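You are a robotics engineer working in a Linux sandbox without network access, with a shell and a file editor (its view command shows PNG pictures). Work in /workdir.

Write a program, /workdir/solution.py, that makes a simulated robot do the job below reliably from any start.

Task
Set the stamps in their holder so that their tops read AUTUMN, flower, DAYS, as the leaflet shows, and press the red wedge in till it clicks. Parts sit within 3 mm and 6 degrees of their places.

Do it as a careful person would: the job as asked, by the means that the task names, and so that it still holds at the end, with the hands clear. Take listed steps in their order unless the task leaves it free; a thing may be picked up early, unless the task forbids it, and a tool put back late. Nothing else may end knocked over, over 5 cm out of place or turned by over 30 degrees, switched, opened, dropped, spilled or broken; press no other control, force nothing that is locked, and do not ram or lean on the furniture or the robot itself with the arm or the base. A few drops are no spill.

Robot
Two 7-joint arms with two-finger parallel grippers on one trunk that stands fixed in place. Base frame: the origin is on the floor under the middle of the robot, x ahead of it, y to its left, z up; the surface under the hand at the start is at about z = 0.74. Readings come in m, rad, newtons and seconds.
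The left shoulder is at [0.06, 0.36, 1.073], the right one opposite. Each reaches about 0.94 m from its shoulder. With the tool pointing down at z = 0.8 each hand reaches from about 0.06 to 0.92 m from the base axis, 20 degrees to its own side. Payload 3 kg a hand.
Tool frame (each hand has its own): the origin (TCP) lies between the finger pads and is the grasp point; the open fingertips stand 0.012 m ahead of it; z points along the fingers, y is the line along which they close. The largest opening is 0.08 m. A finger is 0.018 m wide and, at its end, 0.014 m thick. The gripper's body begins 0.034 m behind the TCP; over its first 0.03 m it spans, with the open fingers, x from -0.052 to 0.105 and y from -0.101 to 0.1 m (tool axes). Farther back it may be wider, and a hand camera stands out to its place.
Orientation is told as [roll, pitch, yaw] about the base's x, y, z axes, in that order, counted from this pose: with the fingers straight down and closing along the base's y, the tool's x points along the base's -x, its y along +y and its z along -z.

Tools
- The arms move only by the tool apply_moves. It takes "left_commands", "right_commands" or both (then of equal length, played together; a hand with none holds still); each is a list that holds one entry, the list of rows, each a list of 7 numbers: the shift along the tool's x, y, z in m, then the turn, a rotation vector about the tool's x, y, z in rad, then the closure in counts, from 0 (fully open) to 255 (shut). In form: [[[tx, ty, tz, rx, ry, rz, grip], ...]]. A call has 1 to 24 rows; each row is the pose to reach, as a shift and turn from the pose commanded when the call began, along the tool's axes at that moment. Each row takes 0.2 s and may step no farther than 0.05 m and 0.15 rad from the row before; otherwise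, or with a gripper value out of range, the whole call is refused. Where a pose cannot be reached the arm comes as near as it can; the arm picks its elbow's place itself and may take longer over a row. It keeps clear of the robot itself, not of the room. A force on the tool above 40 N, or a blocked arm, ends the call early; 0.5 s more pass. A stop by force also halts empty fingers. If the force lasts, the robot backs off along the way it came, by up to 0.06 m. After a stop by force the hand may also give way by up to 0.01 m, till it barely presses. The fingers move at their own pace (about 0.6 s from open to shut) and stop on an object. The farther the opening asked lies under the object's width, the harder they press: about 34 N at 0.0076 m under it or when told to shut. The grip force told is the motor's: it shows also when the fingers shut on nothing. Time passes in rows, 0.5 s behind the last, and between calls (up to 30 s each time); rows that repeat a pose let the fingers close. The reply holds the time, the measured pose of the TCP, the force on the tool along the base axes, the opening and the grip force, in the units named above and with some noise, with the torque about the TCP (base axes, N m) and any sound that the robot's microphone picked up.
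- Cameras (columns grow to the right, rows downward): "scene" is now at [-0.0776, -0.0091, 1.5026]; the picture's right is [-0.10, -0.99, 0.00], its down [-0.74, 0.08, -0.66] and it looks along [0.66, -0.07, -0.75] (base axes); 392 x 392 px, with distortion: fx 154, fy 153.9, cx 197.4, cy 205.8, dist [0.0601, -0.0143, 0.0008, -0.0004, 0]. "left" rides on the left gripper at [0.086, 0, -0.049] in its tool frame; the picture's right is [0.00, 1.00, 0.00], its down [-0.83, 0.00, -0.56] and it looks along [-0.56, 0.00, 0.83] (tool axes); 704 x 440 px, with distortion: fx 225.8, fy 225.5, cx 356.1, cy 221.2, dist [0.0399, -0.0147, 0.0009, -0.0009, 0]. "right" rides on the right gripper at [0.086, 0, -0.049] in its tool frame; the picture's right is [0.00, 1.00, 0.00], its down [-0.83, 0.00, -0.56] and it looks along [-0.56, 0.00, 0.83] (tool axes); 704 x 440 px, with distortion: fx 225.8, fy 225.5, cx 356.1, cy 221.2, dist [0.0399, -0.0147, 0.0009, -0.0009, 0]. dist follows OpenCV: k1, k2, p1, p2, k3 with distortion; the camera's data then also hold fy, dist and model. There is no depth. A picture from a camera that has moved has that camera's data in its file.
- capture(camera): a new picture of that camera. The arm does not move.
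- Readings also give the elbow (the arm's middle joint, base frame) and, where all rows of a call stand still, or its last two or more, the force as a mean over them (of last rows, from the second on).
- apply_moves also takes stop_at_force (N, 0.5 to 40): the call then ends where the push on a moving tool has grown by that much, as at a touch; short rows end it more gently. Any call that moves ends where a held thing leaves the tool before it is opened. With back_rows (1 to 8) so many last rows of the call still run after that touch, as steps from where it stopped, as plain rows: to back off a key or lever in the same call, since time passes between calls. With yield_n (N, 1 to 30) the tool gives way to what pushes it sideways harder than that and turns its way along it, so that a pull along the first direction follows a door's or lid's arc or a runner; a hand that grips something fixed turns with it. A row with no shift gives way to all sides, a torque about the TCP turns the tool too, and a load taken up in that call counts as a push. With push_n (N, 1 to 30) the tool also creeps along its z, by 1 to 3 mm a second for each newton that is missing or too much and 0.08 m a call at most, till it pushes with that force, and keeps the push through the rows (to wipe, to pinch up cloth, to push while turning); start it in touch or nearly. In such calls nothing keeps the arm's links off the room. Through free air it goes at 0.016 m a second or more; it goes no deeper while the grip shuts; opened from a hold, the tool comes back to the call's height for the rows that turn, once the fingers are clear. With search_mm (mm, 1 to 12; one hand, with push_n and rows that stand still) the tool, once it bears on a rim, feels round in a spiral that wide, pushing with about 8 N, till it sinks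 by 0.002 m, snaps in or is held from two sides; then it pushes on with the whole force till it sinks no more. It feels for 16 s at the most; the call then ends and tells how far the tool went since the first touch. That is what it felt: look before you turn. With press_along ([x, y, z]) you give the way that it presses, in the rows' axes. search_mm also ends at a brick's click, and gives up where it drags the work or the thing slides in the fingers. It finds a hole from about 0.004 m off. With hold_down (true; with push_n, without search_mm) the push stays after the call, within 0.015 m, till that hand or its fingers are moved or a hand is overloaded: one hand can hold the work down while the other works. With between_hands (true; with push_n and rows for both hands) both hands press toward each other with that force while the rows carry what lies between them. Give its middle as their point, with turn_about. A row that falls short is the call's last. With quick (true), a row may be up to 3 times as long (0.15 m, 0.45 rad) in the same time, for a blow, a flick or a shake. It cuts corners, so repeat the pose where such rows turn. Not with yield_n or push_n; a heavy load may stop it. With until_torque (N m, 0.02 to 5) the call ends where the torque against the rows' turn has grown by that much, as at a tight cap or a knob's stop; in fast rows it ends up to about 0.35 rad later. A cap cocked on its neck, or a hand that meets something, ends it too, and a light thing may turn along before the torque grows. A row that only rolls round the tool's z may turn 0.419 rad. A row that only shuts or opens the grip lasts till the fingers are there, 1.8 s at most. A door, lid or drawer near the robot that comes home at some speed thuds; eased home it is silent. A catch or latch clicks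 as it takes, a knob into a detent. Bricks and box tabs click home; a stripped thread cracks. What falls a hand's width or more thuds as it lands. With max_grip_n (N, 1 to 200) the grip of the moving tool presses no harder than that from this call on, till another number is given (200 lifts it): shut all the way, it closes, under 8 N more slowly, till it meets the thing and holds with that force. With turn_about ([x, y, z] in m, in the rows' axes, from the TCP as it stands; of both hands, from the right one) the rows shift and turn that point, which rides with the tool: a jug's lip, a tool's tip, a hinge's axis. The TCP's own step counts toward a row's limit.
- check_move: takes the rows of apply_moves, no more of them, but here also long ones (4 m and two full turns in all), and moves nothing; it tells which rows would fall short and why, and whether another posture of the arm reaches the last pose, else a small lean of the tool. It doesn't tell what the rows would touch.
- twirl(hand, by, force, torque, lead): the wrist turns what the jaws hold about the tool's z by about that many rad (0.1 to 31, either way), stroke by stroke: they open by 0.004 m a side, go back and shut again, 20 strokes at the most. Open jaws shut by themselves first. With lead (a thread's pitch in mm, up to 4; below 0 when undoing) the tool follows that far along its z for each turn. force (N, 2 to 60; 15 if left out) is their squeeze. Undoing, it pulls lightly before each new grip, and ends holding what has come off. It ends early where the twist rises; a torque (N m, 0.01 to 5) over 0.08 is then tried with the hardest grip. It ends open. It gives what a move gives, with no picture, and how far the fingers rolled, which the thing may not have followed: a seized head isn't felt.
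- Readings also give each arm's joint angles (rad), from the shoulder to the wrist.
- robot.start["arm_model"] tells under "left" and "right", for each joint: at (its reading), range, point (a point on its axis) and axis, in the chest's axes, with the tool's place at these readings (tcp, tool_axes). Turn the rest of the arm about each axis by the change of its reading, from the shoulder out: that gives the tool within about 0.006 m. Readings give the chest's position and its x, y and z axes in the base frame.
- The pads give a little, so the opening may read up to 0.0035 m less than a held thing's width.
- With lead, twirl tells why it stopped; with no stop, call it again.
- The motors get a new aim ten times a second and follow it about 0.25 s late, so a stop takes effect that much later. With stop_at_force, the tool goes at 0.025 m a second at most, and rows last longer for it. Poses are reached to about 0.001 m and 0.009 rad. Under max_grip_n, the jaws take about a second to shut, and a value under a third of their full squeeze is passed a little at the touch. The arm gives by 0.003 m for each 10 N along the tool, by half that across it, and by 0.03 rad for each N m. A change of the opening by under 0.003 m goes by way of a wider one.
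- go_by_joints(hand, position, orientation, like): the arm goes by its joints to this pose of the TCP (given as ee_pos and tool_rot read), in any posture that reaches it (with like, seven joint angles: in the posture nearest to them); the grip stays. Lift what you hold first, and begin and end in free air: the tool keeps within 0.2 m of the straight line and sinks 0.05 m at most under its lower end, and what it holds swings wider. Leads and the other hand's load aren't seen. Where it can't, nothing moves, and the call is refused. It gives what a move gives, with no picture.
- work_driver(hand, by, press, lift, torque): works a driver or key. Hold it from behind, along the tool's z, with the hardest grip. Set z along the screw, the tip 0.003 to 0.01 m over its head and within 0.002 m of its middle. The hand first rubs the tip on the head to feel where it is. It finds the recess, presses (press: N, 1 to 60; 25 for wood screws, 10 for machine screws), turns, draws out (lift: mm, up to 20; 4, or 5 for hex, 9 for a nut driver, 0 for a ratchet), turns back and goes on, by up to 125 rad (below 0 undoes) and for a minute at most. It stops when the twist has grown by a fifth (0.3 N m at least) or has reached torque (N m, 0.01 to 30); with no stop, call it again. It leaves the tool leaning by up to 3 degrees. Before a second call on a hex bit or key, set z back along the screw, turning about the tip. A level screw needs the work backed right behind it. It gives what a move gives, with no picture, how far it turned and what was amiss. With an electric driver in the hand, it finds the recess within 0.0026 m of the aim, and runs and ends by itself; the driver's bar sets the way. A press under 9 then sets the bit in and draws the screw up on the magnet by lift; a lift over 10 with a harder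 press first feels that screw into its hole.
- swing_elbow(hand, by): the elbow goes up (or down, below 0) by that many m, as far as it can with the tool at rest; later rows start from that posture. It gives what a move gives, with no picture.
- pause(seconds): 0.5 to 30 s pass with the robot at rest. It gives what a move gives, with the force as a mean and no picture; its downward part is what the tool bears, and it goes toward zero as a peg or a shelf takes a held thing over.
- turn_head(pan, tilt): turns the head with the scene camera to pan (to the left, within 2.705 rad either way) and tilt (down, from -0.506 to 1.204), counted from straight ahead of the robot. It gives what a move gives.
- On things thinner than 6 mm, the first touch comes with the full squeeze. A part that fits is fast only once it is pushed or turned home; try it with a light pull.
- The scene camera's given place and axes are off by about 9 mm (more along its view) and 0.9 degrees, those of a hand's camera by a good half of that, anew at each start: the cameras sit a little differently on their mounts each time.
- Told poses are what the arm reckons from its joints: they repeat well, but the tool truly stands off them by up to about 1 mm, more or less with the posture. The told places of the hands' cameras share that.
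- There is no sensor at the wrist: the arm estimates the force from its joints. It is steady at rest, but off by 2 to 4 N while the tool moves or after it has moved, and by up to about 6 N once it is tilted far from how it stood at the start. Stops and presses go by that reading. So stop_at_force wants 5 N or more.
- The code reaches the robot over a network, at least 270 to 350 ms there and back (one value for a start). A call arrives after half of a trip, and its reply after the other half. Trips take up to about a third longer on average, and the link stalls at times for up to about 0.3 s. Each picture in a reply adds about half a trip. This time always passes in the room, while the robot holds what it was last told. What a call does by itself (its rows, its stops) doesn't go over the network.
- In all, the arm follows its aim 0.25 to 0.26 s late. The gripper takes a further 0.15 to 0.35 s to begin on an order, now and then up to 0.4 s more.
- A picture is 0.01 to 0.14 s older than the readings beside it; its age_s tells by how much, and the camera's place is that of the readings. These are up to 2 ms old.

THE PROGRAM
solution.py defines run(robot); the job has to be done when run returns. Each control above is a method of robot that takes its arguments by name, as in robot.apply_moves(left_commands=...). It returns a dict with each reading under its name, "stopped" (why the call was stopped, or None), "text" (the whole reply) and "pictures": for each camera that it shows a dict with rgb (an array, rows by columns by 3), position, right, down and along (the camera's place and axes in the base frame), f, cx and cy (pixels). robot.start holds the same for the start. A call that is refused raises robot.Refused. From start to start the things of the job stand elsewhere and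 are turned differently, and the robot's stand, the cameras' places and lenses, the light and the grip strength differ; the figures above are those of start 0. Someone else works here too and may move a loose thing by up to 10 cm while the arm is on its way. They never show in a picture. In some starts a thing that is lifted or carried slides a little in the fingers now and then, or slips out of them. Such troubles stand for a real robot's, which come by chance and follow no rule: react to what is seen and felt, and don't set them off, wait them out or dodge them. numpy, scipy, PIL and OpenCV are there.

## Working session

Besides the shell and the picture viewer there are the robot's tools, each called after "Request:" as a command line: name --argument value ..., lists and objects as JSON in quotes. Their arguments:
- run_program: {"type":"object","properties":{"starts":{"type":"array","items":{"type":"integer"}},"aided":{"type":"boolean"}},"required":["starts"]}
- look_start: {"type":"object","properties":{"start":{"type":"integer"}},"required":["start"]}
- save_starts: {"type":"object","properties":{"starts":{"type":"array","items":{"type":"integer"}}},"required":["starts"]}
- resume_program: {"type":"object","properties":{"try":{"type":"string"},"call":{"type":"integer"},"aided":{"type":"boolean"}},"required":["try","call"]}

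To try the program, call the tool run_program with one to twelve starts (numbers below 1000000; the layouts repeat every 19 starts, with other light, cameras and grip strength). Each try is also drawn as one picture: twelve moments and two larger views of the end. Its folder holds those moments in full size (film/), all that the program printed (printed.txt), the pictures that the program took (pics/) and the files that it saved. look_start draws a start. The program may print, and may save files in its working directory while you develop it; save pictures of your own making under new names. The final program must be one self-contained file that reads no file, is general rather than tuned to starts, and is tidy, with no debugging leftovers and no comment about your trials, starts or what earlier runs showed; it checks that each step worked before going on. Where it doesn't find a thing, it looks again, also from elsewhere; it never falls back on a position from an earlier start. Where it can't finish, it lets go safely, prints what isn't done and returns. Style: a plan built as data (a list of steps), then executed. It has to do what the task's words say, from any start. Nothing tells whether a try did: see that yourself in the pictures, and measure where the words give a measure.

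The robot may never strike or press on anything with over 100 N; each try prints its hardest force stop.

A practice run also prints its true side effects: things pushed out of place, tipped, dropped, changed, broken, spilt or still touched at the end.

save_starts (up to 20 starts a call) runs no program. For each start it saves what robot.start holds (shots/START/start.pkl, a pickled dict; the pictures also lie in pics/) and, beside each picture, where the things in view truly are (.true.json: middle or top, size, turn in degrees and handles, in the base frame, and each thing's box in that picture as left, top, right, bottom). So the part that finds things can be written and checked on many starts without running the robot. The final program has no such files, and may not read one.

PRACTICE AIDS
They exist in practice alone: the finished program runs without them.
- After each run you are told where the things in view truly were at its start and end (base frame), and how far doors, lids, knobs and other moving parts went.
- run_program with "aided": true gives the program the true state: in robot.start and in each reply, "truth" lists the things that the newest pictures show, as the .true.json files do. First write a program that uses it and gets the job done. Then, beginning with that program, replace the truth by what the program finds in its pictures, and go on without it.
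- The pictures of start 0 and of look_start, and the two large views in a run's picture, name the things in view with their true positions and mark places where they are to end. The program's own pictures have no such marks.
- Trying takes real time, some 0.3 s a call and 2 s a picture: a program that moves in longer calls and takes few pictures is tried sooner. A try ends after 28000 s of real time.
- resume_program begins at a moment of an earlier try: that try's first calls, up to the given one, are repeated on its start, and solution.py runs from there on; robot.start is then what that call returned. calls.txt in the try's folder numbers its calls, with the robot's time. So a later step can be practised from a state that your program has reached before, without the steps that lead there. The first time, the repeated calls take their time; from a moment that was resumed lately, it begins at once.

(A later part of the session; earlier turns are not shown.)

```bash
cd /workdir; grep -A6 ADVANCE runs/007_start1/log.txt | cut -c1-260 | head -8; grep CHECK runs/007_start1/log.txt | cut -c1-200 | sed 's/#[0-9]*//' | sort | uniq -c | sort -rn | head -5; echo; grep CHECK runs/007_start0/log.txt | cut -c1-200 | head -5; echo; grep -n "MISHAP" runs/007_start18/log.txt | head -1; awk '/ADVANCE 3/{c++} c==2' runs/007_start18/log.txt | cut -c1-230 | head -34
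```

```text
ADVANCE 0 A
    #29 CHECK left hand would fall short: row 2, 3 (row 2: the arm would meet the other arm; short by 0.142 m and 0.314 rad; no clear posture reaches the last pose from here; it does with the tool turned by [0.367,
    #31 CHECK left hand would fall short: row 1, 2 (row 1: the arm would meet the other arm; short by 0.141 m and 0.0 rad; no clear posture reaches the last pose from here; it does with the tool turned by [0.192, -
    #33 CHECK left hand would fall short: row 3, 4 (row 3: the arm would meet the other arm; short by 0.141 m and 0.524 rad; no clear posture reaches the last pose from here; it does with the tool turned by [0.122,
    #35 CHECK left hand would fall short: row 1, 2 (row 1: the arm would meet the other arm; short by 0.141 m and 0.105 rad; no clear posture reaches the last pose from here; it does with the tool turned by [0.454,
    #36 CHECK right hand would fall short: row 4, 5, 6 (row 4: joint 7 at its end (1 is at the shoulder); short by 0.008 m and 0.454 rad; another posture of the arm reaches the last pose)
    #37 CHECK right hand would fall short: row 4, 5, 6 (row 4: joint 7 at its end (1 is at the shoulder); short by 0.01 m and 0.506 rad; another posture of the arm reaches the last pose)
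      2      CHECK left hand would fall short: row 1, 2 (row 1: the arm would meet the other arm; short by 0.141 m and 0.105 rad; no clear posture reaches the last pose from here; it does with the tool tur
      2      CHECK left hand would fall short: row 1, 2 (row 1: the arm would meet the other arm; short by 0.141 m and 0.0 rad; no clear posture reaches the last pose from here; it does with the tool turne
      1      CHECK right hand would fall short: row 4, 5, 6 (row 4: joint 7 at its end (1 is at the shoulder); short by 0.01 m and 0.506 rad; another posture of the arm reaches the last pose)
      1      CHECK right hand would fall short: row 4, 5, 6 (row 4: joint 7 at its end (1 is at the shoulder); short by 0.008 m and 0.454 rad; another posture of the arm reaches the last pose)
      1      CHECK left hand would fall short: row 3, 4 (row 3: the arm would meet the other arm; short by 0.141 m and 0.524 rad; no clear posture reaches the last pose from here; it does with the tool tur

    #95 CHECK right hand would fall short: row 1, 2 (row 1: the arm would meet the other arm; short by 0.048 m and 0.0 rad; no clear posture reaches the last pose from here; it does with the tool turn
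    #97 CHECK right hand would fall short: row 1, 2 (row 1: the arm would meet the other arm; short by 0.022 m and 0.0 rad; no clear posture reaches the last pose from here; it does with the tool turn
    #99 CHECK right hand would fall short: row 1, 2 (row 1: the arm would meet the other arm; short by 0.048 m and 0.087 rad; no clear posture reaches the last pose from here; it does with the tool tu
    #101 CHECK right hand would fall short: row 2, 3 (row 2: the arm would meet the other arm; short by 0.049 m and 0.175 rad; no clear posture reaches the last pose from here; it does with the tool t
    #103 CHECK right hand would fall short: row 2, 3 (row 2: the arm would meet the other arm; short by 0.066 m and 0.157 rad; no clear posture reaches the last pose from here; it does with the tool t

ADVANCE 3 U
    #113 CHECK left hand would fall short: row 3, 4, 5 (row 3: the arm would meet the other arm; short by 0.111 m and 0.419 rad; no clear posture reaches the last pose from here)
    #114 CHECK left hand would fall short: row 3, 4, 5 (row 3: the arm would meet the other arm; short by 0.094 m and 0.349 rad; no clear posture reaches the last pose from here; it does with the tool turned by [-0.
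  choose U [588.1, -148.5, 776.0] yaw -150 up 1 [true U err [-0.9, 0.5, 0.0] yaw -149.0 tilt 0] -> spot right pick [588.1, -148.5, 792.0] 120/0 put [588.1, -148.5, 792.0] 120/0 w0.018 cost 0.3
    #117 198s r n1 p[587.7, -149.0, 848.0] r[-0.0, -0.0, 120.0] f[1.0, 0.3, 0.0] w32.2 q4,7=2.115,-1.244 
    #118 199s r n1 p[587.7, -149.0, 848.0] r[-0.0, -0.0, 120.0] f[1.1, 0.7, -0.1] w32.2 q4,7=2.115,-1.244 
    #119 pic 23 {'camera': 'right'}
  choose U [588.2, -148.1, 776.0] yaw -149 up 1 [true U err [-0.8, 0.9, 0.0] yaw -149.0 tilt 0] -> spot right pick [588.2, -148.1, 792.0] 121/0 put [588.1, -148.5, 792.0] 180/0 w0.018 cost 0.5
    #122 201s r n1 p[587.5, -147.8, 847.9] r[0.0, 0.0, 121.0] f[0.8, -0.5, -0.9] w32.2 q4,7=2.11,-1.248 
    #123 204s r n12 F p[588.1, -147.8, 791.6] r[0.0, 0.0, 121.0] f[1.8, 0.6, 0.8] w32.2 q4,7=2.077,-1.183 
    #124 206s r n1 p[588.0, -147.8, 791.5] r[0.0, 0.0, 121.0] f[1.6, -0.1, 1.1] w17.4 q4,7=2.077,-1.183 
    #125 209s r n13 p[588.6, -148.9, 848.5] r[0.0, -0.0, 180.0] f[2.2, 0.8, 1.1] w17.4 q4,7=2.089,-2.194 
    #126 213s r n13 F p[588.1, -149.1, 791.8] r[0.0, -0.0, -180.0] f[1.7, 0.1, 1.9] w17.4 q4,7=2.056,-2.136 {'stopped': 'touch'}
    #127 214s r n1 p[588.1, -148.0, 791.6] r[-0.0, -0.0, -180.0] f[1.6, 0.4, 1.2] w27.4 q4,7=2.058,-2.14 
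    #128 216s r n2 p[587.9, -149.1, 847.7] r[-0.0, 0.0, -180.0] f[1.7, 0.9, -1.7] w27.4 q4,7=2.096,-2.199 
  seated 3: None
```

```bash
cd /workdir && grep -B1 -A4 -n "MISHAP in set_down" runs/007_start18/log.txt | cut -c1-200 | head -12; grep -B12 "MISHAP in set_down" runs/007_start18/log.txt | grep "choose\| F " | tail -5| cut -c1-250;  grep -B14 "Trying\|isn't free" runs/007_start18/log.txt | head -0; echo; grep " F " runs/007_start18/log.txt | tail -9 | cut -c1-170; grep "choose" runs/007_start18/log.txt | tail -3 | cut -c1-250; echo; grep -v "pic \|CHECK" runs/007_start7/log.txt | awk '/ADVANCE 11/{c++} c>=1' | grep "choose\|inspected\| F \|holder\|END\|heard" | cut -c1-230
```

```text
    #322 535s r n12 F p[686.5, -383.6, 754.3] r[0.0, -0.0, 140.0] f[0.3, 1.2, 1.2] w36.4 q4,7=1.854,-2.208 
    #325 542s r n13 F p[587.9, -178.4, 806.0] r[0.0, -0.0, 150.0] f[0.1, 0.4, 0.4] w21.3 q4,7=2.157,-1.963 {'stopped': 'touch'}
    #327 548s r n13 F p[688.0, -383.1, 754.6] r[-0.0, -0.0, 140.0] f[1.0, 0.7, 1.5] w21.3 q4,7=1.85,-2.203 {'stopped': 'touch'}
    #345 579s r n12 F p[687.3, -384.0, 754.8] r[0.0, 0.0, 51.0] f[0.6, 0.0, 1.5] w50.4 q4,7=1.868,-0.833 
    #348 586s r n13 F p[588.5, -147.5, 808.8] r[0.0, 0.0, 30.0] f[0.1, 1.0, 0.8] w35.3 q4,7=2.135,-0.056 {'stopped': 'touch'}
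    #350 593s r n13 F p[688.5, -383.9, 754.9] r[-0.0, 0.0, 51.0] f[2.3, -0.8, 1.8] w35.3 q4,7=1.866,-0.824 {'stopped': 'touch'}
    #368 624s r n11 F p[687.6, -383.7, 756.7] r[-0.0, 10.0, -38.0] f[1.6, 0.7, 1.3] w36.4 q4,7=1.735,0.445 
    #371 630s r n12 F p[608.0, -148.6, 810.2] r[0.0, 10.0, -30.0] f[1.0, -0.3, 1.8] w21.3 q4,7=1.977,0.723 {'stopped': 'touch'}
    #373 636s r n12 F p[687.2, -383.7, 756.1] r[0.0, 10.0, -38.0] f[1.6, 0.8, 1.4] w21.3 q4,7=1.74,0.447 {'stopped': 'touch'}
  choose unread stamp [687.6, -383.6, 749.0] yaw -39 up 0 [true flower err [-0.4, 0.4, 0.0] yaw -40.0 tilt 90] -> spot right pick [687.6, -383.6, 755.0] 51/0 put [588.1, -148.5, 773.0] 30/0 w0.036 cost 3.9
  choose unread stamp [687.4, -384.0, 749.0] yaw -38 up 0 [true flower err [-0.6, -0.0, 0.0] yaw -40.0 tilt 90] -> spot right pick [687.4, -384.0, 756.4] -38/10 put [608.1, -148.6, 774.4] -30/10 w0.022 cost 4.2
  choose unread stamp [687.4, -384.0, 749.0] yaw -38 up 0 [true flower err [-0.6, -0.0, 0.0] yaw -40.0 tilt 90] -> spot right pick [687.4, -384.0, 756.4] -38/10 put [608.1, -148.6, 774.4] -30/10 w0.022 cost 4.2

  inspected wedge -> wedge [557.1, -292.4, 746.0] yaw -126 up 0 [true wedge err [0.1, -0.4, 0.0] yaw -88.0 tilt 90]
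  choose wedge [557.1, -292.4, 746.0] yaw -126 up 0 [true wedge err [0.1, -0.4, 0.0] yaw -88.0 tilt 90] -> spot right pick [549.4, -302.9, 757.9] 54/-30 put [527.3, 144.5, 789.0] 150/60 w0.022 cost 2.7
  choose wedge [557.1, -292.4, 746.0] yaw -126 up 0 [true wedge err [0.1, -0.4, 0.0] yaw -88.0 tilt 90] -> spot right pick [549.4, -302.9, 757.9] 54/-30 put [527.3, 144.5, 789.0] 150/60 w0.022 cost 2.5
    #366 580s r n20 F p[549.9, -302.8, 767.5] r[0.0, -30.0, 54.0] f[0.5, -0.4, -0.7] w35.8 q4,7=2.519,-0.934 
    #367 581s r n2 F p[549.5, -302.9, 757.8] r[0.0, -30.0, 54.0] f[0.6, 0.4, -0.4] w35.8 q4,7=2.505,-0.942 
    #371 592s r n12 F p[526.6, 145.1, 790.8] r[-0.0, 60.0, 150.0] f[-0.5, -1.2, -1.5] w21.0 q4,7=1.515,-0.717 {'stopped': 'touch'}
  inspected wedge -> wedge [536.8, 137.6, 776.0] yaw 149 up 1 [true wedge err [0.8, -0.4, 0.0] yaw -29.0 tilt 0]
  choose wedge [536.8, 137.6, 776.0] yaw 149 up 1 [true wedge err [0.8, -0.4, 0.0] yaw -29.0 tilt 0] -> SLOT right pick [540.2, 135.5, 792.0] 149/0 put [753.2, -25.2, 799.0] 90/0 w0.022 cost 1.9
  choose wedge [536.8, 137.6, 776.0] yaw 149 up 1 [true wedge err [0.8, -0.4, 0.0] yaw -29.0 tilt 0] -> SLOT right pick [540.2, 135.5, 792.0] 149/0 put [753.2, -25.2, 799.0] 90/0 w0.022 cost 1.7
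    #391 626s r n12 F p[540.1, 135.9, 791.9] r[0.0, 0.0, 149.0] f[-0.6, -0.9, -0.7] w36.0 q4,7=1.562,-1.384 
  holder holder [754.2, 79.8, 768.5] yaw -90 up 1 [true holder err [0.2, -1.2, 0.5] yaw -90.0 tilt 0]
    #396 636s r n13 F p[755.1, -24.1, 799.5] r[-0.0, -0.0, 90.0] f[0.2, 0.8, 0.9] w21.4 q4,7=1.056,-0.915 {'stopped': 'touch', 'heard': 'snap'}
END real 771 cpu 30
```

View /workdir/runs/007_start7/film.png

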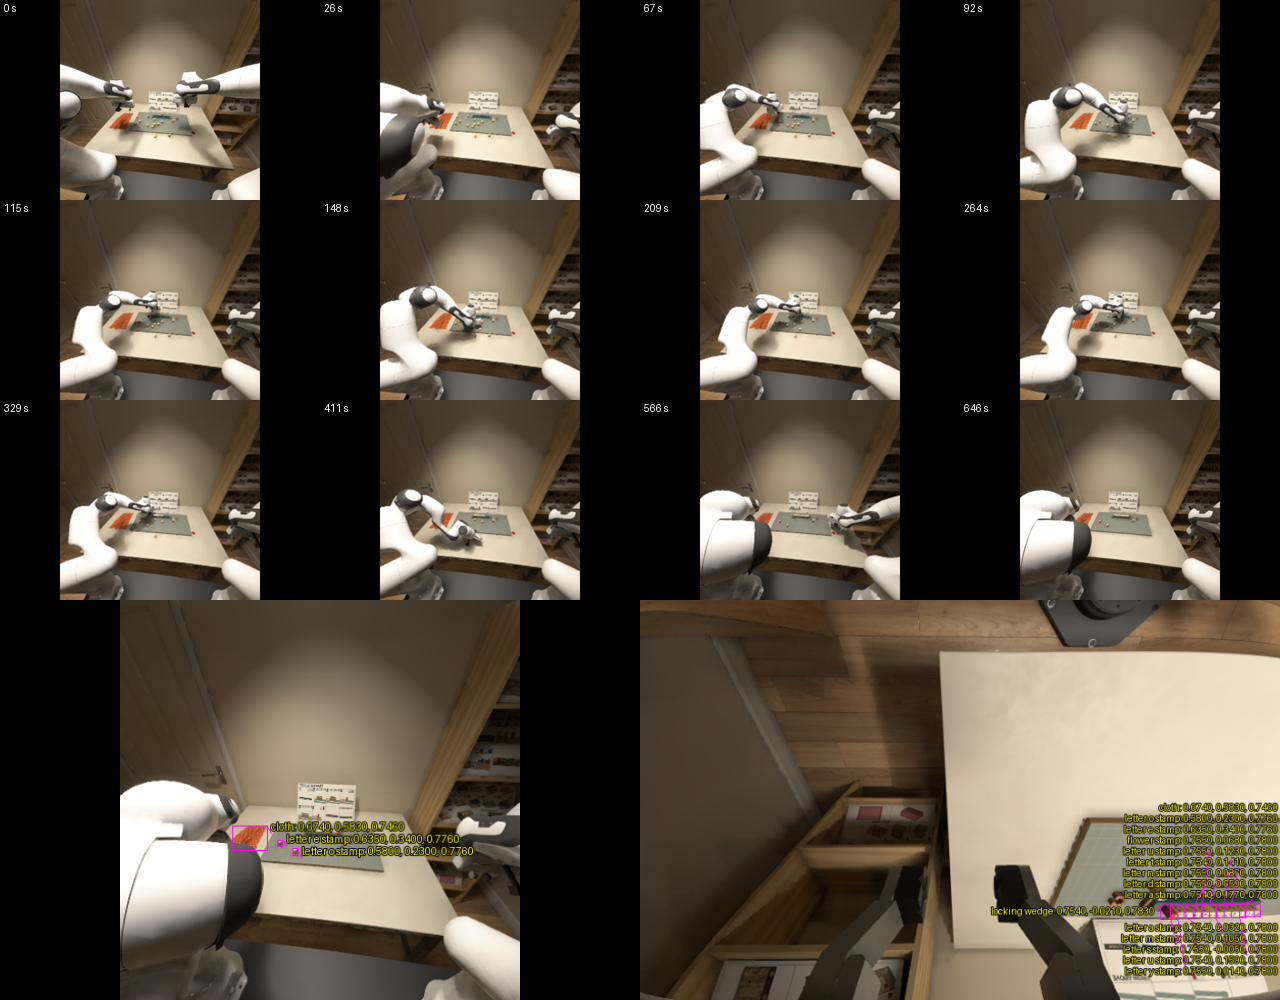

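```bash
cd /workdir && ls && wc -l src/* && cat src/a_head.py | cut -c1-200
```

```text
dev
lst.py
pics
runs
shots
solution.py
src
start0
v
  206 src/a_head.py
  352 src/b_vision.py
  184 src/c_arm.py
  256 src/d_plan.py
  329 src/e_job.py
 1327 total
"""Sets the stamps AUTUMN, flower, DAYS in their holder and locks them with the red wedge.

The hand cameras survey the bench and are calibrated on the stamps' labels. Each part is then
looked at closely, stood up or moved within reach if need be, lowered into the slot by feel and
checked in a picture. Lengths are in metres and angles in radians, except where it says otherwise.
"""
import heapq
import itertools
from dataclasses import dataclass, replace

import cv2
import numpy as np
from scipy.optimize import least_squares
from scipy.spatial import ConvexHull
from scipy.spatial.transform import Rotation

# ------------------------------------------------------------------ the things of the job

FLOWER, WEDGE, UNREAD, HOLDER = "flower", "wedge", "unread stamp", "holder"
ROW = [*"AUTUMN", FLOWER, *"DAYS"]
REVERSIBLE = {"N", "O", FLOWER, WEDGE}          # these look the same after half a turn

MM = 0.001
UP = np.array([0.0, 0.0, 1.0])
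TABLE_Z, BOARD_Z, LEDGE_Z, RIM_Z = 0.740, 0.758, 0.762, 0.779
STAMP_SIZE = np.array([0.018, 0.022, 0.036])    # along the line of text, up the letter, foot to top
WEDGE_SIZE = np.array([0.012, 0.022, 0.036])
HOLDER_SIZE = np.array([0.256, 0.035, 0.021])
HEIGHT = STAMP_SIZE[2]
SLOT_END = 0.1064                               # from the holder's middle to either end of its slot
WEDGE_HOME_Z = 0.783                            # height of the wedge's middle once it has clicked
TRIANGLE_X = 0.119                              # the red mark at the wedge's end of the holder

# Blocks in the holder's frame (x along the text, y up the letters): x, y, half sizes, top.
BOARD = (0.0, -0.077, 0.345, 0.165, BOARD_Z)
HOLDER_BLOCKS = [(0.0, 0.0, SLOT_END, 0.0115, LEDGE_Z),
                 (0.0, 0.0145, 0.128, 0.003, RIM_Z), (0.0, -0.0145, 0.128, 0.003, RIM_Z),
                 (0.1173, 0.0, 0.011, 0.0175, RIM_Z), (-0.1173, 0.0, 0.011, 0.0175, RIM_Z)]
FITTINGS = [(0.123, 0.0, 0.015, 0.027, 0.768), (-0.123, 0.0, 0.015, 0.027, 0.768),  # holder's jig
            (0.200, -0.008, 0.020, 0.025, 0.771),                                   # wooden nest
            (-0.505, -0.085, 0.115, 0.165, 0.773)]                                  # cloth
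LEAFLET_FOOT, LEAFLET_HALF_WIDTH, LEAFLET_SLOPE = 0.106, 0.23, np.radians(60)

# The marks on the labels as strokes, in millimetres from the label's middle.
GLYPHS = {
    "A": [[(-5.35, -8.3), (0, 6.1), (5.35, -8.3)], [(-3, -2.2), (3, -2.2)]],
    "U": [[(-5, 9), (-5, -2.6), (-3.9, -5), (-1.6, -6.3), (1.6, -6.3), (3.9, -5), (5, -2.6), (5, 9)]],
    "T": [[(-5.15, 6.3), (5.15, 6.3)], [(0, 6.3), (0, -6.5)]],
    "M": [[(-5.1, -9), (-5, 6.2), (0, -0.5), (5, 6.2), (5.1, -9)]],
    "N": [[(-5.1, -9), (-5.1, 6.45), (5.1, -6.45), (5.1, 9)]],
    "D": [[(-5, 6.25), (-5, -6.25), (1, -6), (3.5, -4.4), (5, -1.7), (5, 1.7), (3.5, 4.4), (1, 6),
           (-5, 6.25)]],
    "Y": [[(-4.8, 7.3), (0, 0.3), (4.8, 7.3)], [(0, 0.3), (0, -6.6)]],
    "S": [[(2.8, 5), (1.6, 6.1), (-1.5, 5.9), (-3, 4), (-2.2, 1.6), (2.2, -1.4), (3, -3.8), (2.1, -5.6),
           (-1, -6.4), (-3.2, -4.9)]],
    "E": [[(3.1, 6.2), (-3.2, 6.2), (-3.2, -6.2), (3.2, -6.2)], [(-3.2, 0), (2.9, 0)]],
    "O": [[(5.25 * np.cos(a), 6.35 * np.sin(a)) for a in np.radians(range(0, 361, 20))]],
    "R": [[(-4.6, -9), (-4.6, 6.3), (-0.2, 6.1), (1.5, 4.6), (1.6, 2.3), (-0.1, 0.2), (-4.3, 0)],
          [(-0.6, 0), (5.1, -8.2)]],
    FLOWER: [[(0, -5.9), (0, 5.9)], [(-5.1, -3), (5.1, 3)], [(-5.1, 3), (5.1, -3)]],
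}


class Stuck(Exception):
    """A step of the plan can't be finished."""


class Mishap(Exception):
    """Something didn't go as expected; the step looks again and has another try."""


# ------------------------------------------------------------------ geometry

def turn(axis, angle):
    return Rotation.from_rotvec(np.multiply.outer(angle, axis)).as_matrix()


def heading(vector):
    return np.arctan2(vector[1], vector[0])


def wrap(angle):
    return (angle + np.pi) % (2 * np.pi) - np.pi


def grid(*axes):
    return np.array(list(itertools.product(*axes)), float)


def box_corners(size):
    return grid(*[(-0.5, 0.5)] * 3) * size


def climb(score, start, step, halvings=4):
    """Pattern search for the largest value of `score`, which rates many rows of values at once."""
    best, step = np.array(start, float), np.array(step, float)
    moves = grid(*[(0, -1, 1)] * len(best))
    for _ in range(5 * halvings):
        scores = score(best + moves * step)
        pick = int(np.argmax(scores))
        best = best + moves[pick] * step
        if pick == 0:
            step, halvings = step / 2, halvings - 1
            if not halvings:
                break
    return best, float(scores[pick])


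@dataclass(eq=False)
class Part:
    """A stamp, the wedge or the holder. The columns of `axes` go with its sizes."""
    name: str
    centre: np.ndarray
    axes: np.ndarray

    @property
    def size(self):
        return {WEDGE: WEDGE_SIZE, HOLDER: HOLDER_SIZE}.get(self.name, STAMP_SIZE)

    @property
    def uprightness(self):
        """1 on its foot, 0 lying, -1 on its head."""
        return round(self.axes[2, 2])

    @property
    def half_height(self):
        return abs(self.axes[2]) @ self.size / 2

    @property
    def top(self):
        return self.centre + UP * self.half_height

    @property
    def corners(self):
        return self.centre + box_corners(self.size) @ self.axes.T

    def distance(self, point):
        return np.linalg.norm((self.centre - point)[:2])

    def block(self):
        """Its outline as an obstacle: x, y, heading, half sizes, top."""
        a, b = np.sort(np.argsort(abs(self.axes[2]))[:2])
        return [*self.centre[:2], heading(self.axes[:, a]), self.size[a] / 2, self.size[b] / 2, self.top[2]]


def block_gaps(blocks, points):
    """How far each point lies outside each block: along its length, along its width and above it."""
    x, y, angle, half_x, half_y, top = np.asarray(blocks).T[:, :, None]
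    dx, dy = points[:, 0] - x, points[:, 1] - y
    return (abs(np.cos(angle) * dx + np.sin(angle) * dy) - half_x,
            abs(np.cos(angle) * dy - np.sin(angle) * dx) - half_y, points[:, 2] - top)


class Bench:
    """What is known of the work place."""

    def __init__(self, holder):
        self.holder = holder
        self.board = replace(holder)
        self.parts = []

    def fixtures(self):
        return [[*(frame.centre + frame.axes @ [x, y, 0])[:2], heading(frame.axes[:, 0]), *rest]
                for frame, blocks in ((self.board, [BOARD] + FITTINGS), (self.holder, HOLDER_BLOCKS))
                for x, y, *rest in blocks]

    def blocks(self, *without):
        return np.array(self.fixtures() + [part.block() for part in self.parts if part not in without])

    def spot(self, x, y, z):
        """The point at (x, y) from the board's middle, in the holder's axes."""
        return np.r_[(self.board.centre + self.board.axes @ [BOARD[0] + x, BOARD[1] + y, 0])[:2], z]

    def levels(self, point):
        """The heights of the surfaces on which a part with its middle over `point` may rest."""
        blocks = np.array(self.fixtures())
        outside = np.maximum(*block_gaps(blocks, point[None])[:2])[:, 0]
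        lowest = max([TABLE_Z, *blocks[outside < -0.004, 5]])
        return sorted({z for z in [TABLE_Z, *blocks[outside < 0.012, 5]] if z >= lowest})

    def clearances(self, points, radii, blocks):
        """The least distance of some balls from the table, the leaflet and, if it is small, each block."""
        along, back, _ = ((points - self.board.centre) @ self.board.axes).T
        radii, table = np.broadcast_to(radii, len(points)), points[:, 2] - TABLE_Z
        leaflet = np.maximum(table * np.cos(LEAFLET_SLOPE) - (back - LEAFLET_FOOT) * np.sin(LEAFLET_SLOPE),
                             abs(along) - LEAFLET_HALF_WIDTH)
        low = table - radii < 0.075
        gaps = np.sqrt(sum(np.maximum(gap, 0) ** 2 for gap in block_gaps(blocks, points[low]))) - radii[low]
        return np.concatenate([((table, leaflet) - radii).min(axis=1), gaps.min(axis=1, initial=1.0)])

    def place(self, index):
        """The part of that number in the row as it is to stand; the wedge comes after the stamps."""
        x = -SLOT_END + STAMP_SIZE[0] * (index + 0.5)
        name, z = (ROW[index], LEDGE_Z + HEIGHT / 2) if index < len(ROW) else (WEDGE, WEDGE_HOME_Z)
        if name == WEDGE:
            x = (x - STAMP_SIZE[0] / 2 + SLOT_END) / 2
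        return Part(name, np.r_[(self.holder.centre + x * self.holder.axes[:, 0])[:2], z], self.holder.axes)

    def add(self, part):
        """Notes a part in place of whatever was thought to be there."""
        self.parts = [other for other in self.parts if other.distance(part.centre) > 0.012] + [part]

    def nearest(self, point, names, within=np.inf):
        found = [part for part in self.parts if part.name in names and part.distance(point) < within]
        return min(found, key=lambda part: part.distance(point), default=None)
```

```bash
cd /workdir && cat src/b_vision.py
```

```text
# ------------------------------------------------------------------ pictures

class Camera:
    """A pinhole with distortion. `mount` corrects its told place and axes: a shift and a turn."""

    def __init__(self, picture, mount):
        axes = np.column_stack([picture["right"], picture["down"], picture["along"]])
        self.position = picture["position"] + axes @ mount[:3]
        self.axes = axes @ Rotation.from_rotvec(mount[3:]).as_matrix()
        self.focal = np.array([picture["f"], picture.get("fy", picture["f"])])
        self.middle = np.array([picture["cx"], picture["cy"]])
        self.dist = [float(term) for term in picture.get("dist", np.zeros(5))]

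    def project(self, points):
        x, y, depth = self.axes.T @ (points - self.position).reshape(-1, 3).T
        x, y = (x, y) / np.maximum(depth, 1e-4)
        r2 = np.minimum(x * x + y * y, 4.0)
        k1, k2, p1, p2, k3 = self.dist
        gain = 1 + r2 * (k1 + r2 * (k2 + r2 * k3))
        gain += 2 * (p2 * x + p1 * y)
        return np.stack([(x * gain + p2 * r2) * self.focal[0] + self.middle[0],
                         (y * gain + p1 * r2) * self.focal[1] + self.middle[1]], -1).reshape(*points.shape[:-1], 2)

    def cast(self, point, z):
        """Where the line of sight through `point` is at height z."""
        sight = point - self.position
        return self.position + sight * (z - self.position[2]) / sight[2]

    def coarseness(self, points):
        """The length of a pixel on a level surface."""
        sight = self.position - points
        return (sight ** 2).sum(-1) / np.maximum(sight[..., 2], 1e-4) / self.focal[0]


class View(Camera):
    """A picture as maps of brightness and hue. `hidden` lists convex bodies that block the sight."""

    def __init__(self, picture, mount=np.zeros(6), hidden=()):
        super().__init__(picture, mount)
        rgb = np.asarray(picture["rgb"], np.float32)
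        red, green, blue = cv2.split(cv2.GaussianBlur(rgb, (0, 0), 0.6) + 4)
        self.grey = rgb[..., 1].copy()
        self.warm, self.red = (red - blue) / (red + blue), (red - green) / (red + green)
        rows, columns = np.indices(self.grey.shape)
        self.clear = np.uint8(np.hypot(columns - self.middle[0], rows - self.middle[1]) < 1.6 * self.focal[0])
        for body in hidden:
            cv2.fillConvexPoly(self.clear, cv2.convexHull(self.project(body).astype(np.int32)), 0)
        self.clear = cv2.erode(self.clear, np.ones((5, 5), np.uint8), borderValue=0)
        self.warm -= np.median(self.warm[self.clear > 0])
        self.red -= np.median(self.red[self.clear > 0])

    def sample(self, image, points):
        pixels = self.project(np.atleast_2d(points)).astype(np.float32)
        return cv2.remap(image, pixels.reshape(-1, pixels.shape[-2], 2), None,
                         cv2.INTER_LINEAR).reshape(points.shape[:-1])

    def sees(self, points):
        return (self.sample(self.clear, points) > 0) & ((points - self.position) @ self.axes[:, 2] > 0)

    def shows(self, point, radius, coarsest):
        """Whether a level patch is in full view, not too slanted and sharp enough."""
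        sight = self.position - point
        return (self.coarseness(point) < coarsest and sight[2] > 0.4 * np.linalg.norm(sight)
                and self.sees(point + grid((-radius, 0, radius), (-radius, 0, radius), [0])).all())


def level_grid(middle, reach, step, z):
    """A square of points at height z, as an array of rows and columns."""
    ticks = np.arange(-reach, reach, step)
    x, y = np.meshgrid(middle[0] + ticks, middle[1] + ticks, indexing="ij")
    return np.stack([x, y, np.full_like(x, z)], -1)


# ------------------------------------------------------------------ reading the labels

def draw_glyph(name, u, v, blur):
    """The brightness of a label at (u, v) millimetres from its middle."""
    canvas = np.zeros((320, 320), np.uint8)
    strokes = [np.round(np.array(stroke) * 10 + 160).astype(np.int32) for stroke in GLYPHS[name]]
    cv2.polylines(canvas, strokes, False, 255, 28 if name == FLOWER else 23)
    canvas[:86] = canvas[235:] = 0
    soft = cv2.GaussianBlur(canvas.astype(np.float32), (0, 0), blur * 10)
    return 255 - cv2.remap(soft, np.float32(u * 10 + 160), np.float32(v * 10 + 160), cv2.INTER_LINEAR)


def standardise(values):
    values = values - values.mean(-1, keepdims=True)
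    return values / (np.linalg.norm(values, axis=-1, keepdims=True) + 1e-6)


class Labels:
    """Finds the labels of standing stamps by correlation with the glyphs."""

    def __init__(self):
        self.u, self.v = grid(np.linspace(-7.2, 7.2, 21), np.linspace(-9, 9, 27)).T
        self.templates = {name: standardise(np.vstack([draw_glyph(name, self.u[None], self.v[None], blur)
                                                       for blur in (0.35, 0.6, 0.95)])) for name in GLYPHS}
        self.yaws = np.radians(np.arange(0, 360, 10))
        u, v = self.turned(-self.yaws, *grid(range(-11, 12), range(-11, 12)).T)
        self.masks = np.float32((abs(u) < 7.3) & (abs(v) < 9.3))
        bank = np.array([draw_glyph(name, u, v, 0.8) for name in GLYPHS])
        bank -= (bank * self.masks).sum(-1, keepdims=True) / self.masks.sum(-1, keepdims=True)
        self.bank = standardise(bank * self.masks).reshape(-1, 23 * 23)

    @staticmethod
    def turned(yaws, u, v):
        cos, sin = np.cos(yaws)[:, None], np.sin(yaws)[:, None]
        return cos * u - sin * v, sin * u + cos * v

    def spot(self, view, z):
        """Likely labels in one picture, taken to be at height z: (score, point, [(name, yaw), ...])."""
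        plane = level_grid(view.position, 0.26, MM, z)
        usable = np.uint8(view.sees(plane) & (view.coarseness(plane) < 2.0 * MM))
        usable = cv2.erode(usable, np.ones((17, 17), np.uint8)) > 0
        grey = cv2.GaussianBlur(view.sample(view.grey, plane), (0, 0), 0.6) + 4
        ink = 1 - grey / cv2.morphologyEx(grey, cv2.MORPH_CLOSE, np.ones((7, 7), np.uint8))
        ink = cv2.blur(ink * (ink > 0.1), (15, 15))
        likely = usable & (ink > 0.035) & (ink > 0.7 * cv2.dilate(ink, np.ones((9, 9), np.uint8)))
        cells = np.argwhere(likely[11:-11, 11:-11])
        patches = np.lib.stride_tricks.sliding_window_view(grey, (23, 23))[tuple(cells.T)].reshape(-1, 23 * 23)
        patches = patches - patches.mean(1, keepdims=True)
        spread = patches ** 2 @ self.masks.T - (patches @ self.masks.T) ** 2 / self.masks.sum(1)
        scores = (patches @ self.bank.T).reshape(-1, len(GLYPHS), len(self.yaws)) / np.sqrt(spread + 500)[:, None]
        best, found = scores.max((1, 2)), []
        while best.size and best.max() > 0.72:
            peak = np.argmax(best)
            apart = np.linalg.norm(cells - cells[peak], axis=1)
            guesses = [(name, self.yaws[np.argmax(row)]) for name, row in zip(GLYPHS, scores[apart < 2.5].max(0))
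                       if row.max() > best[peak] - 0.08]
            found.append((best[peak], plane[tuple(cells[peak] + 11)], guesses))
            best = np.where(apart < 13, 0, best)
        return found

    def fit(self, views, name, top, yaw):
        """Refines a guess at a label in all the pictures that show it: (score, stamp)."""
        views = [view for view in views if view.shows(top, 0.008, 2.0 * MM)]
        if not views:
            return 0.0, None
        weights = [view.coarseness(top) ** -2 for view in views]
        plane, templates = level_grid(top, 20 * MM, 0.4 * MM, top[2]), self.templates[name]
        patches = [view.sample(view.grey, plane) + 4 for view in views]
        blend = np.float32(np.average([patch / patch[35:65, 35:65].mean() for patch in patches], 0, weights))

        def cut(patch, poses):
            x, y = np.array(self.turned(poses[:, 2], self.u, self.v)) + poses.T[:2, :, None]
            return cv2.remap(patch, np.float32(y / 0.4 + 50), np.float32(x / 0.4 + 50), cv2.INTER_LINEAR)

        def score(poses, patch=blend):
            return (standardise(cut(patch, poses)) @ templates.T).max(1)

        pose, _ = climb(score, [0, 0, yaw], [0.8, 0.8, 0.06])
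        alike = {"S": [0, np.pi], FLOWER: [0, -np.pi / 3, np.pi / 3]}.get(name, [0])
        pose, _ = max((climb(score, pose + [0, 0, other], [0.3, 0.3, 0.03], 3) for other in alike),
                      key=lambda result: result[1])
        paper, ink = templates[0] > 0.7 * templates[0].max(), templates[0] < 0.7 * templates[0].min()
        grey = cut(blend, pose[None])[0]
        warm, red = (np.average([cut(view.sample(getattr(view, hue), plane), pose[None])[0] for view in views],
                                0, weights) for hue in ("warm", "red"))
        label_like = (warm[paper].mean() < 0.19 and grey[ink].mean() < 0.7 * grey[paper].mean()
                      and (name != FLOWER or red[ink].mean() > red[paper].mean() + 0.1))
        value = np.average([score(pose[None], patch)[0] for patch in patches], 0, weights)
        return value * label_like, Part(name, top + np.r_[pose[:2] * MM, -HEIGHT / 2], turn(UP, pose[2]))

    def update(self, bench, views):
        """Brings the bench's standing stamps up to date with what the pictures show."""
        for part in [part for part in bench.parts if part.name in GLYPHS]:
            close = [view for view in views if view.shows(part.top, 0.013, 1.3 * MM)]
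            score, fitted = self.fit(close, part.name, part.top, heading(part.axes[:, 0]))
            if score > 0.8:
                part.centre, part.axes = fitted.centre, fitted.axes
            elif close:
                bench.parts.remove(part)
        heights = HEIGHT + np.unique([TABLE_Z, *np.array(bench.fixtures())[:, 5]])
        spots = [(*spot, view) for view in views for spot in self.spot(view, BOARD_Z + HEIGHT - 0.004)]
        for _, point, guesses, view in sorted(spots, key=lambda spot: -spot[0]):
            if any(part.name in GLYPHS and part.distance(view.cast(point, part.top[2])) < 0.011
                   for part in bench.parts):
                continue
            tops = [view.cast(point, z) for z in heights]
            fits = [self.fit(views, name, top, yaw) for top in tops
                    if np.isclose(bench.levels(top), top[2] - HEIGHT).any() for name, yaw in guesses]
            score, stamp = max(fits, key=lambda fit: fit[0], default=(0.0, None))
            if score > 0.85:
                bench.add(stamp)


def calibrate(labels, bench, pictures):
    """Finds the hand cameras' mounts from where the same labels show in several pictures."""
    top, marks, sightings = BOARD_Z + HEIGHT, [], []
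    for number, (hand, picture, hidden) in enumerate(pictures):
        view = View(picture, hidden=hidden)
        for _, point, guesses in labels.spot(view, top):
            score, stamp = max((labels.fit([view], name, point, yaw) for name, yaw in guesses),
                               key=lambda fit: fit[0])
            if score < 0.85 or bench.levels(stamp.top) != [BOARD_Z]:
                continue
            same = [k for k, mark in enumerate(marks) if mark.name == stamp.name and mark.distance(point) < 0.02]
            marks += [] if same else [stamp]
            sightings.append((number, same[0] if same else len(marks) - 1, *view.project(stamp.top)))
    hands = sorted({hand for hand, _, _ in pictures})
    usual = np.array([0.004] * 3 + [0.009] * 3)
    sightings = np.array(sightings).reshape(-1, 4)

    def errors(values):
        mounts = dict(zip(hands, values[:6 * len(hands)].reshape(-1, 6) * usual))
        tops = np.array([mark.top for mark in marks]) + np.c_[values[6 * len(hands):].reshape(-1, 2) * MM,
                                                              np.zeros(len(marks))]
        misses = []
        for number, (hand, picture, _) in enumerate(pictures):
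            seen = sightings[sightings[:, 0] == number]
            misses.append(Camera(picture, mounts[hand]).project(tops[seen[:, 1].astype(int)]) - seen[:, 2:])
        return np.r_[values[:6 * len(hands)], np.vstack(misses).ravel() / 0.3]

    if len(sightings) < len(marks) + 6 * len(hands):
        return None
    values = least_squares(errors, np.zeros(6 * len(hands) + 2 * len(marks)), loss="soft_l1", f_scale=1.5).x
    return dict(zip(hands, values[:6 * len(hands)].reshape(-1, 6) * usual))


# ------------------------------------------------------------------ finding things by their outline

class Outline:
    """Rates poses of a convex body by the step in hue across its outline in the pictures."""

    def __init__(self, corners, hue, contrast, spacing):
        self.hue, self.contrast = hue, contrast
        hull, samples = ConvexHull(corners), []
        normals = hull.equations[:, :3]
        for face, side in itertools.product(range(len(normals)), range(3)):
            other = hull.neighbors[face, side]
            if other > face and normals[face] @ normals[other] < 0.9999:
                a, b = corners[np.delete(hull.simplices[face], side)]
                count = int(np.clip(np.linalg.norm(b - a) / spacing, 1, 24))
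                samples += [(a + (b - a) * (k + 0.5) / count, b - a, normals[face], normals[other])
                            for k in range(count)]
        self.points, self.edges, self.left, self.right = np.array(samples).transpose(1, 0, 2)

    def score(self, views, centres, axes, margin=0.0):
        total, count = 0.0, 1e-6
        for view in views:
            sight = self.points - (view.position - centres)[:, None] @ axes
            on_outline = (sight * self.left).sum(-1) * (sight * self.right).sum(-1) < 0
            across = np.cross(self.edges, sight)
            across *= np.sign((across * (self.left + self.right)).sum(-1, keepdims=True))
            width = np.maximum(margin, 1.3 * np.linalg.norm(sight, axis=-1, keepdims=True) / view.focal[0])
            across *= width / (np.linalg.norm(across, axis=-1, keepdims=True) + 1e-12)
            inner, outer = (centres[:, None] + (self.points + side * across) @ axes.transpose(0, 2, 1)
                            for side in (-1, 1))
            counted = on_outline & view.sees(outer)
            hue = getattr(view, self.hue)
            total += (np.tanh((view.sample(hue, inner) - view.sample(hue, outer)) / self.contrast) * counted).sum(1)
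            count += counted.sum(1)
        return total / np.maximum(count, 0.2 * len(self.points))

    def fit(self, views, part, slack=0.0, yaws=(0.0,)):
        """Shifts and turns the part on its surface, searching `slack` around: (score, fitted part)."""
        def moved(poses):
            return part.centre + poses * [1, 1, 0], turn(UP, poses[:, 2]) @ part.axes

        pose, swing = np.zeros(3), 2 * MM / part.size.max()
        if slack:
            shifts = np.linspace(-slack, slack, 5)
            poses = grid(shifts, shifts, yaws)
            pose = poses[np.argmax(self.score(views, *moved(poses), slack / 2))]
            pose, _ = climb(lambda p: self.score(views, *moved(p), 2.5 * MM), pose, [2 * MM, 2 * MM, 2 * swing], 2)
        pose, score = climb(lambda p: self.score(views, *moved(p)), pose, [0.8 * MM, 0.8 * MM, swing], 3)
        centres, axes = moved(pose[None])
        return score, Part(part.name, centres[0], axes[0])


def tapered_corners(size, foot, taper):
    """The corners of a block that narrows to the size `foot` over the last `taper` of its height."""
    body = box_corners(size - UP * taper) + UP * taper / 2
    return np.vstack([body, grid((-0.5, 0.5), (-0.5, 0.5), [-0.5]) * [*foot, size[2]]])


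OUTLINES = {HOLDER: Outline(box_corners(HOLDER_SIZE), "red", -0.2, 0.003),
            WEDGE: Outline(tapered_corners(WEDGE_SIZE, (0.008, 0.022), 0.009), "red", 0.45, 0.004),
            UNREAD: Outline(tapered_corners(STAMP_SIZE, (0.015, 0.019), 0.003), "warm", 0.2, 0.004)}


def spot_holder(views):
    """The long teal holder, roughly, from pictures of the whole table; None if none shows it."""
    fits = []
    for view in views:
        plane = level_grid((0.65, 0.0), 0.65, 0.003, RIM_Z - 0.005)
        teal = np.uint8(view.sees(plane) & (view.sample(view.red, plane) < -0.09))
        count, blobs = cv2.connectedComponents(cv2.morphologyEx(teal, cv2.MORPH_CLOSE, np.ones((9, 9), np.uint8)))
        for points in (plane[blobs == k] for k in range(1, count)):
            axes = np.linalg.svd(points - points.mean(0), full_matrices=False)[2]
            extent = np.ptp(points @ axes.T, axis=0)
            if 0.18 < extent[0] < 0.33 and extent[1] < 0.08:
                along = axes[0] * -np.sign(axes[0, 1])
                guess = Part(HOLDER, np.r_[points.mean(0)[:2], RIM_Z - HOLDER_SIZE[2] / 2], turn(UP, heading(along)))
                fits.append(OUTLINES[HOLDER].fit([view], guess, 0.016, (-0.04, 0.0, 0.04)))
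    score, holder = max(fits, key=lambda fit: fit[0], default=(0, None))
    return holder if score > 0.2 else None


LYING = [turn([0, 1, 0], np.pi / 2), turn([0, 1, 0], np.pi / 2) @ turn(UP, np.pi / 2)]
END_FOR_END = turn([0, 1, 0], np.pi)


def fit_block(bench, views, name, point):
    """The wedge, or a stamp that shows no label, near `point`, however it rests: (score, part)."""
    views = sorted((view for view in views if view.shows(point, 0.006, 3.0 * MM)),
                   key=lambda view: view.coarseness(point))[:5]
    fits = []
    for level, axes in itertools.product(bench.levels(point) if views else [], [np.eye(3)] + LYING):
        guess = Part(name, point, axes)
        guess.centre = np.r_[point[:2], level + guess.half_height]
        fits.append(OUTLINES[name].fit(views, guess, 0.008, np.radians(range(0, 180, 20))))
    return max(fits, key=lambda fit: fit[0], default=(0.0, None))


def tell_ends(views, part):
    """Refits a block with its foot at the right end: the wedge's taper or a stamp's red rubber."""
    outline = OUTLINES[part.name]
    fits = [outline.fit(views, replace(part, axes=part.axes @ flip)) for flip in (np.eye(3), END_FOR_END)]
    if part.name == WEDGE:
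        return max(fits, key=lambda fit: fit[0])
    rubber_on_top = 0.0
    for view, end in itertools.product(views, (-1, 1)):
        face = part.centre + grid((-0.004, 0, 0.004), (-0.005, 0, 0.005), [end * HEIGHT / 2]) @ part.axes.T
        sight = view.position - face[4]
        facing = max(end * part.axes[:, 2] @ sight / np.linalg.norm(sight) - 0.2, 0) * view.sees(face).all()
        rubber_on_top += end * facing * (view.sample(view.red, face).mean() - 0.15)
    return fits[int(rubber_on_top > 0)]


def find_blocks(bench, views, name):
    """Adds to the bench the wedge, or the stamps that show no label, found by their colour."""
    outline, fits = OUTLINES[name], []
    for level in (TABLE_Z, BOARD_Z):
        plane = level_grid(bench.spot(0, 0, 0), 0.55, 0.003, level + 0.010)
        total, count = np.zeros((2, *plane.shape[:2]), np.float32)
        for view in views:
            seen = view.sees(plane) & (view.coarseness(plane) < 3.0 * MM)
            total += seen * np.clip(view.sample(getattr(view, outline.hue), plane) / outline.contrast, -0.5, 1.3)
            count += seen
        colour = cv2.morphologyEx(total / np.maximum(count, 1), cv2.MORPH_TOPHAT, np.ones((15, 15)))
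        colour = cv2.GaussianBlur(colour, (0, 0), 1.3)
        for point in plane[(colour > 0.4) & (colour == cv2.dilate(colour, np.ones((9, 9))))]:
            if level in bench.levels(point) and bench.clearances(point[None], 0, bench.blocks()[1:]).min() > 0.002:
                fits.append(fit_block(bench, views, name, point))
    for score, part in sorted(fits, key=lambda fit: -fit[0]):
        if score > 0.33 and all(other.distance(part.centre) > 0.016 for other in bench.parts):
            bench.add(part)
            if name == WEDGE:
                break
```

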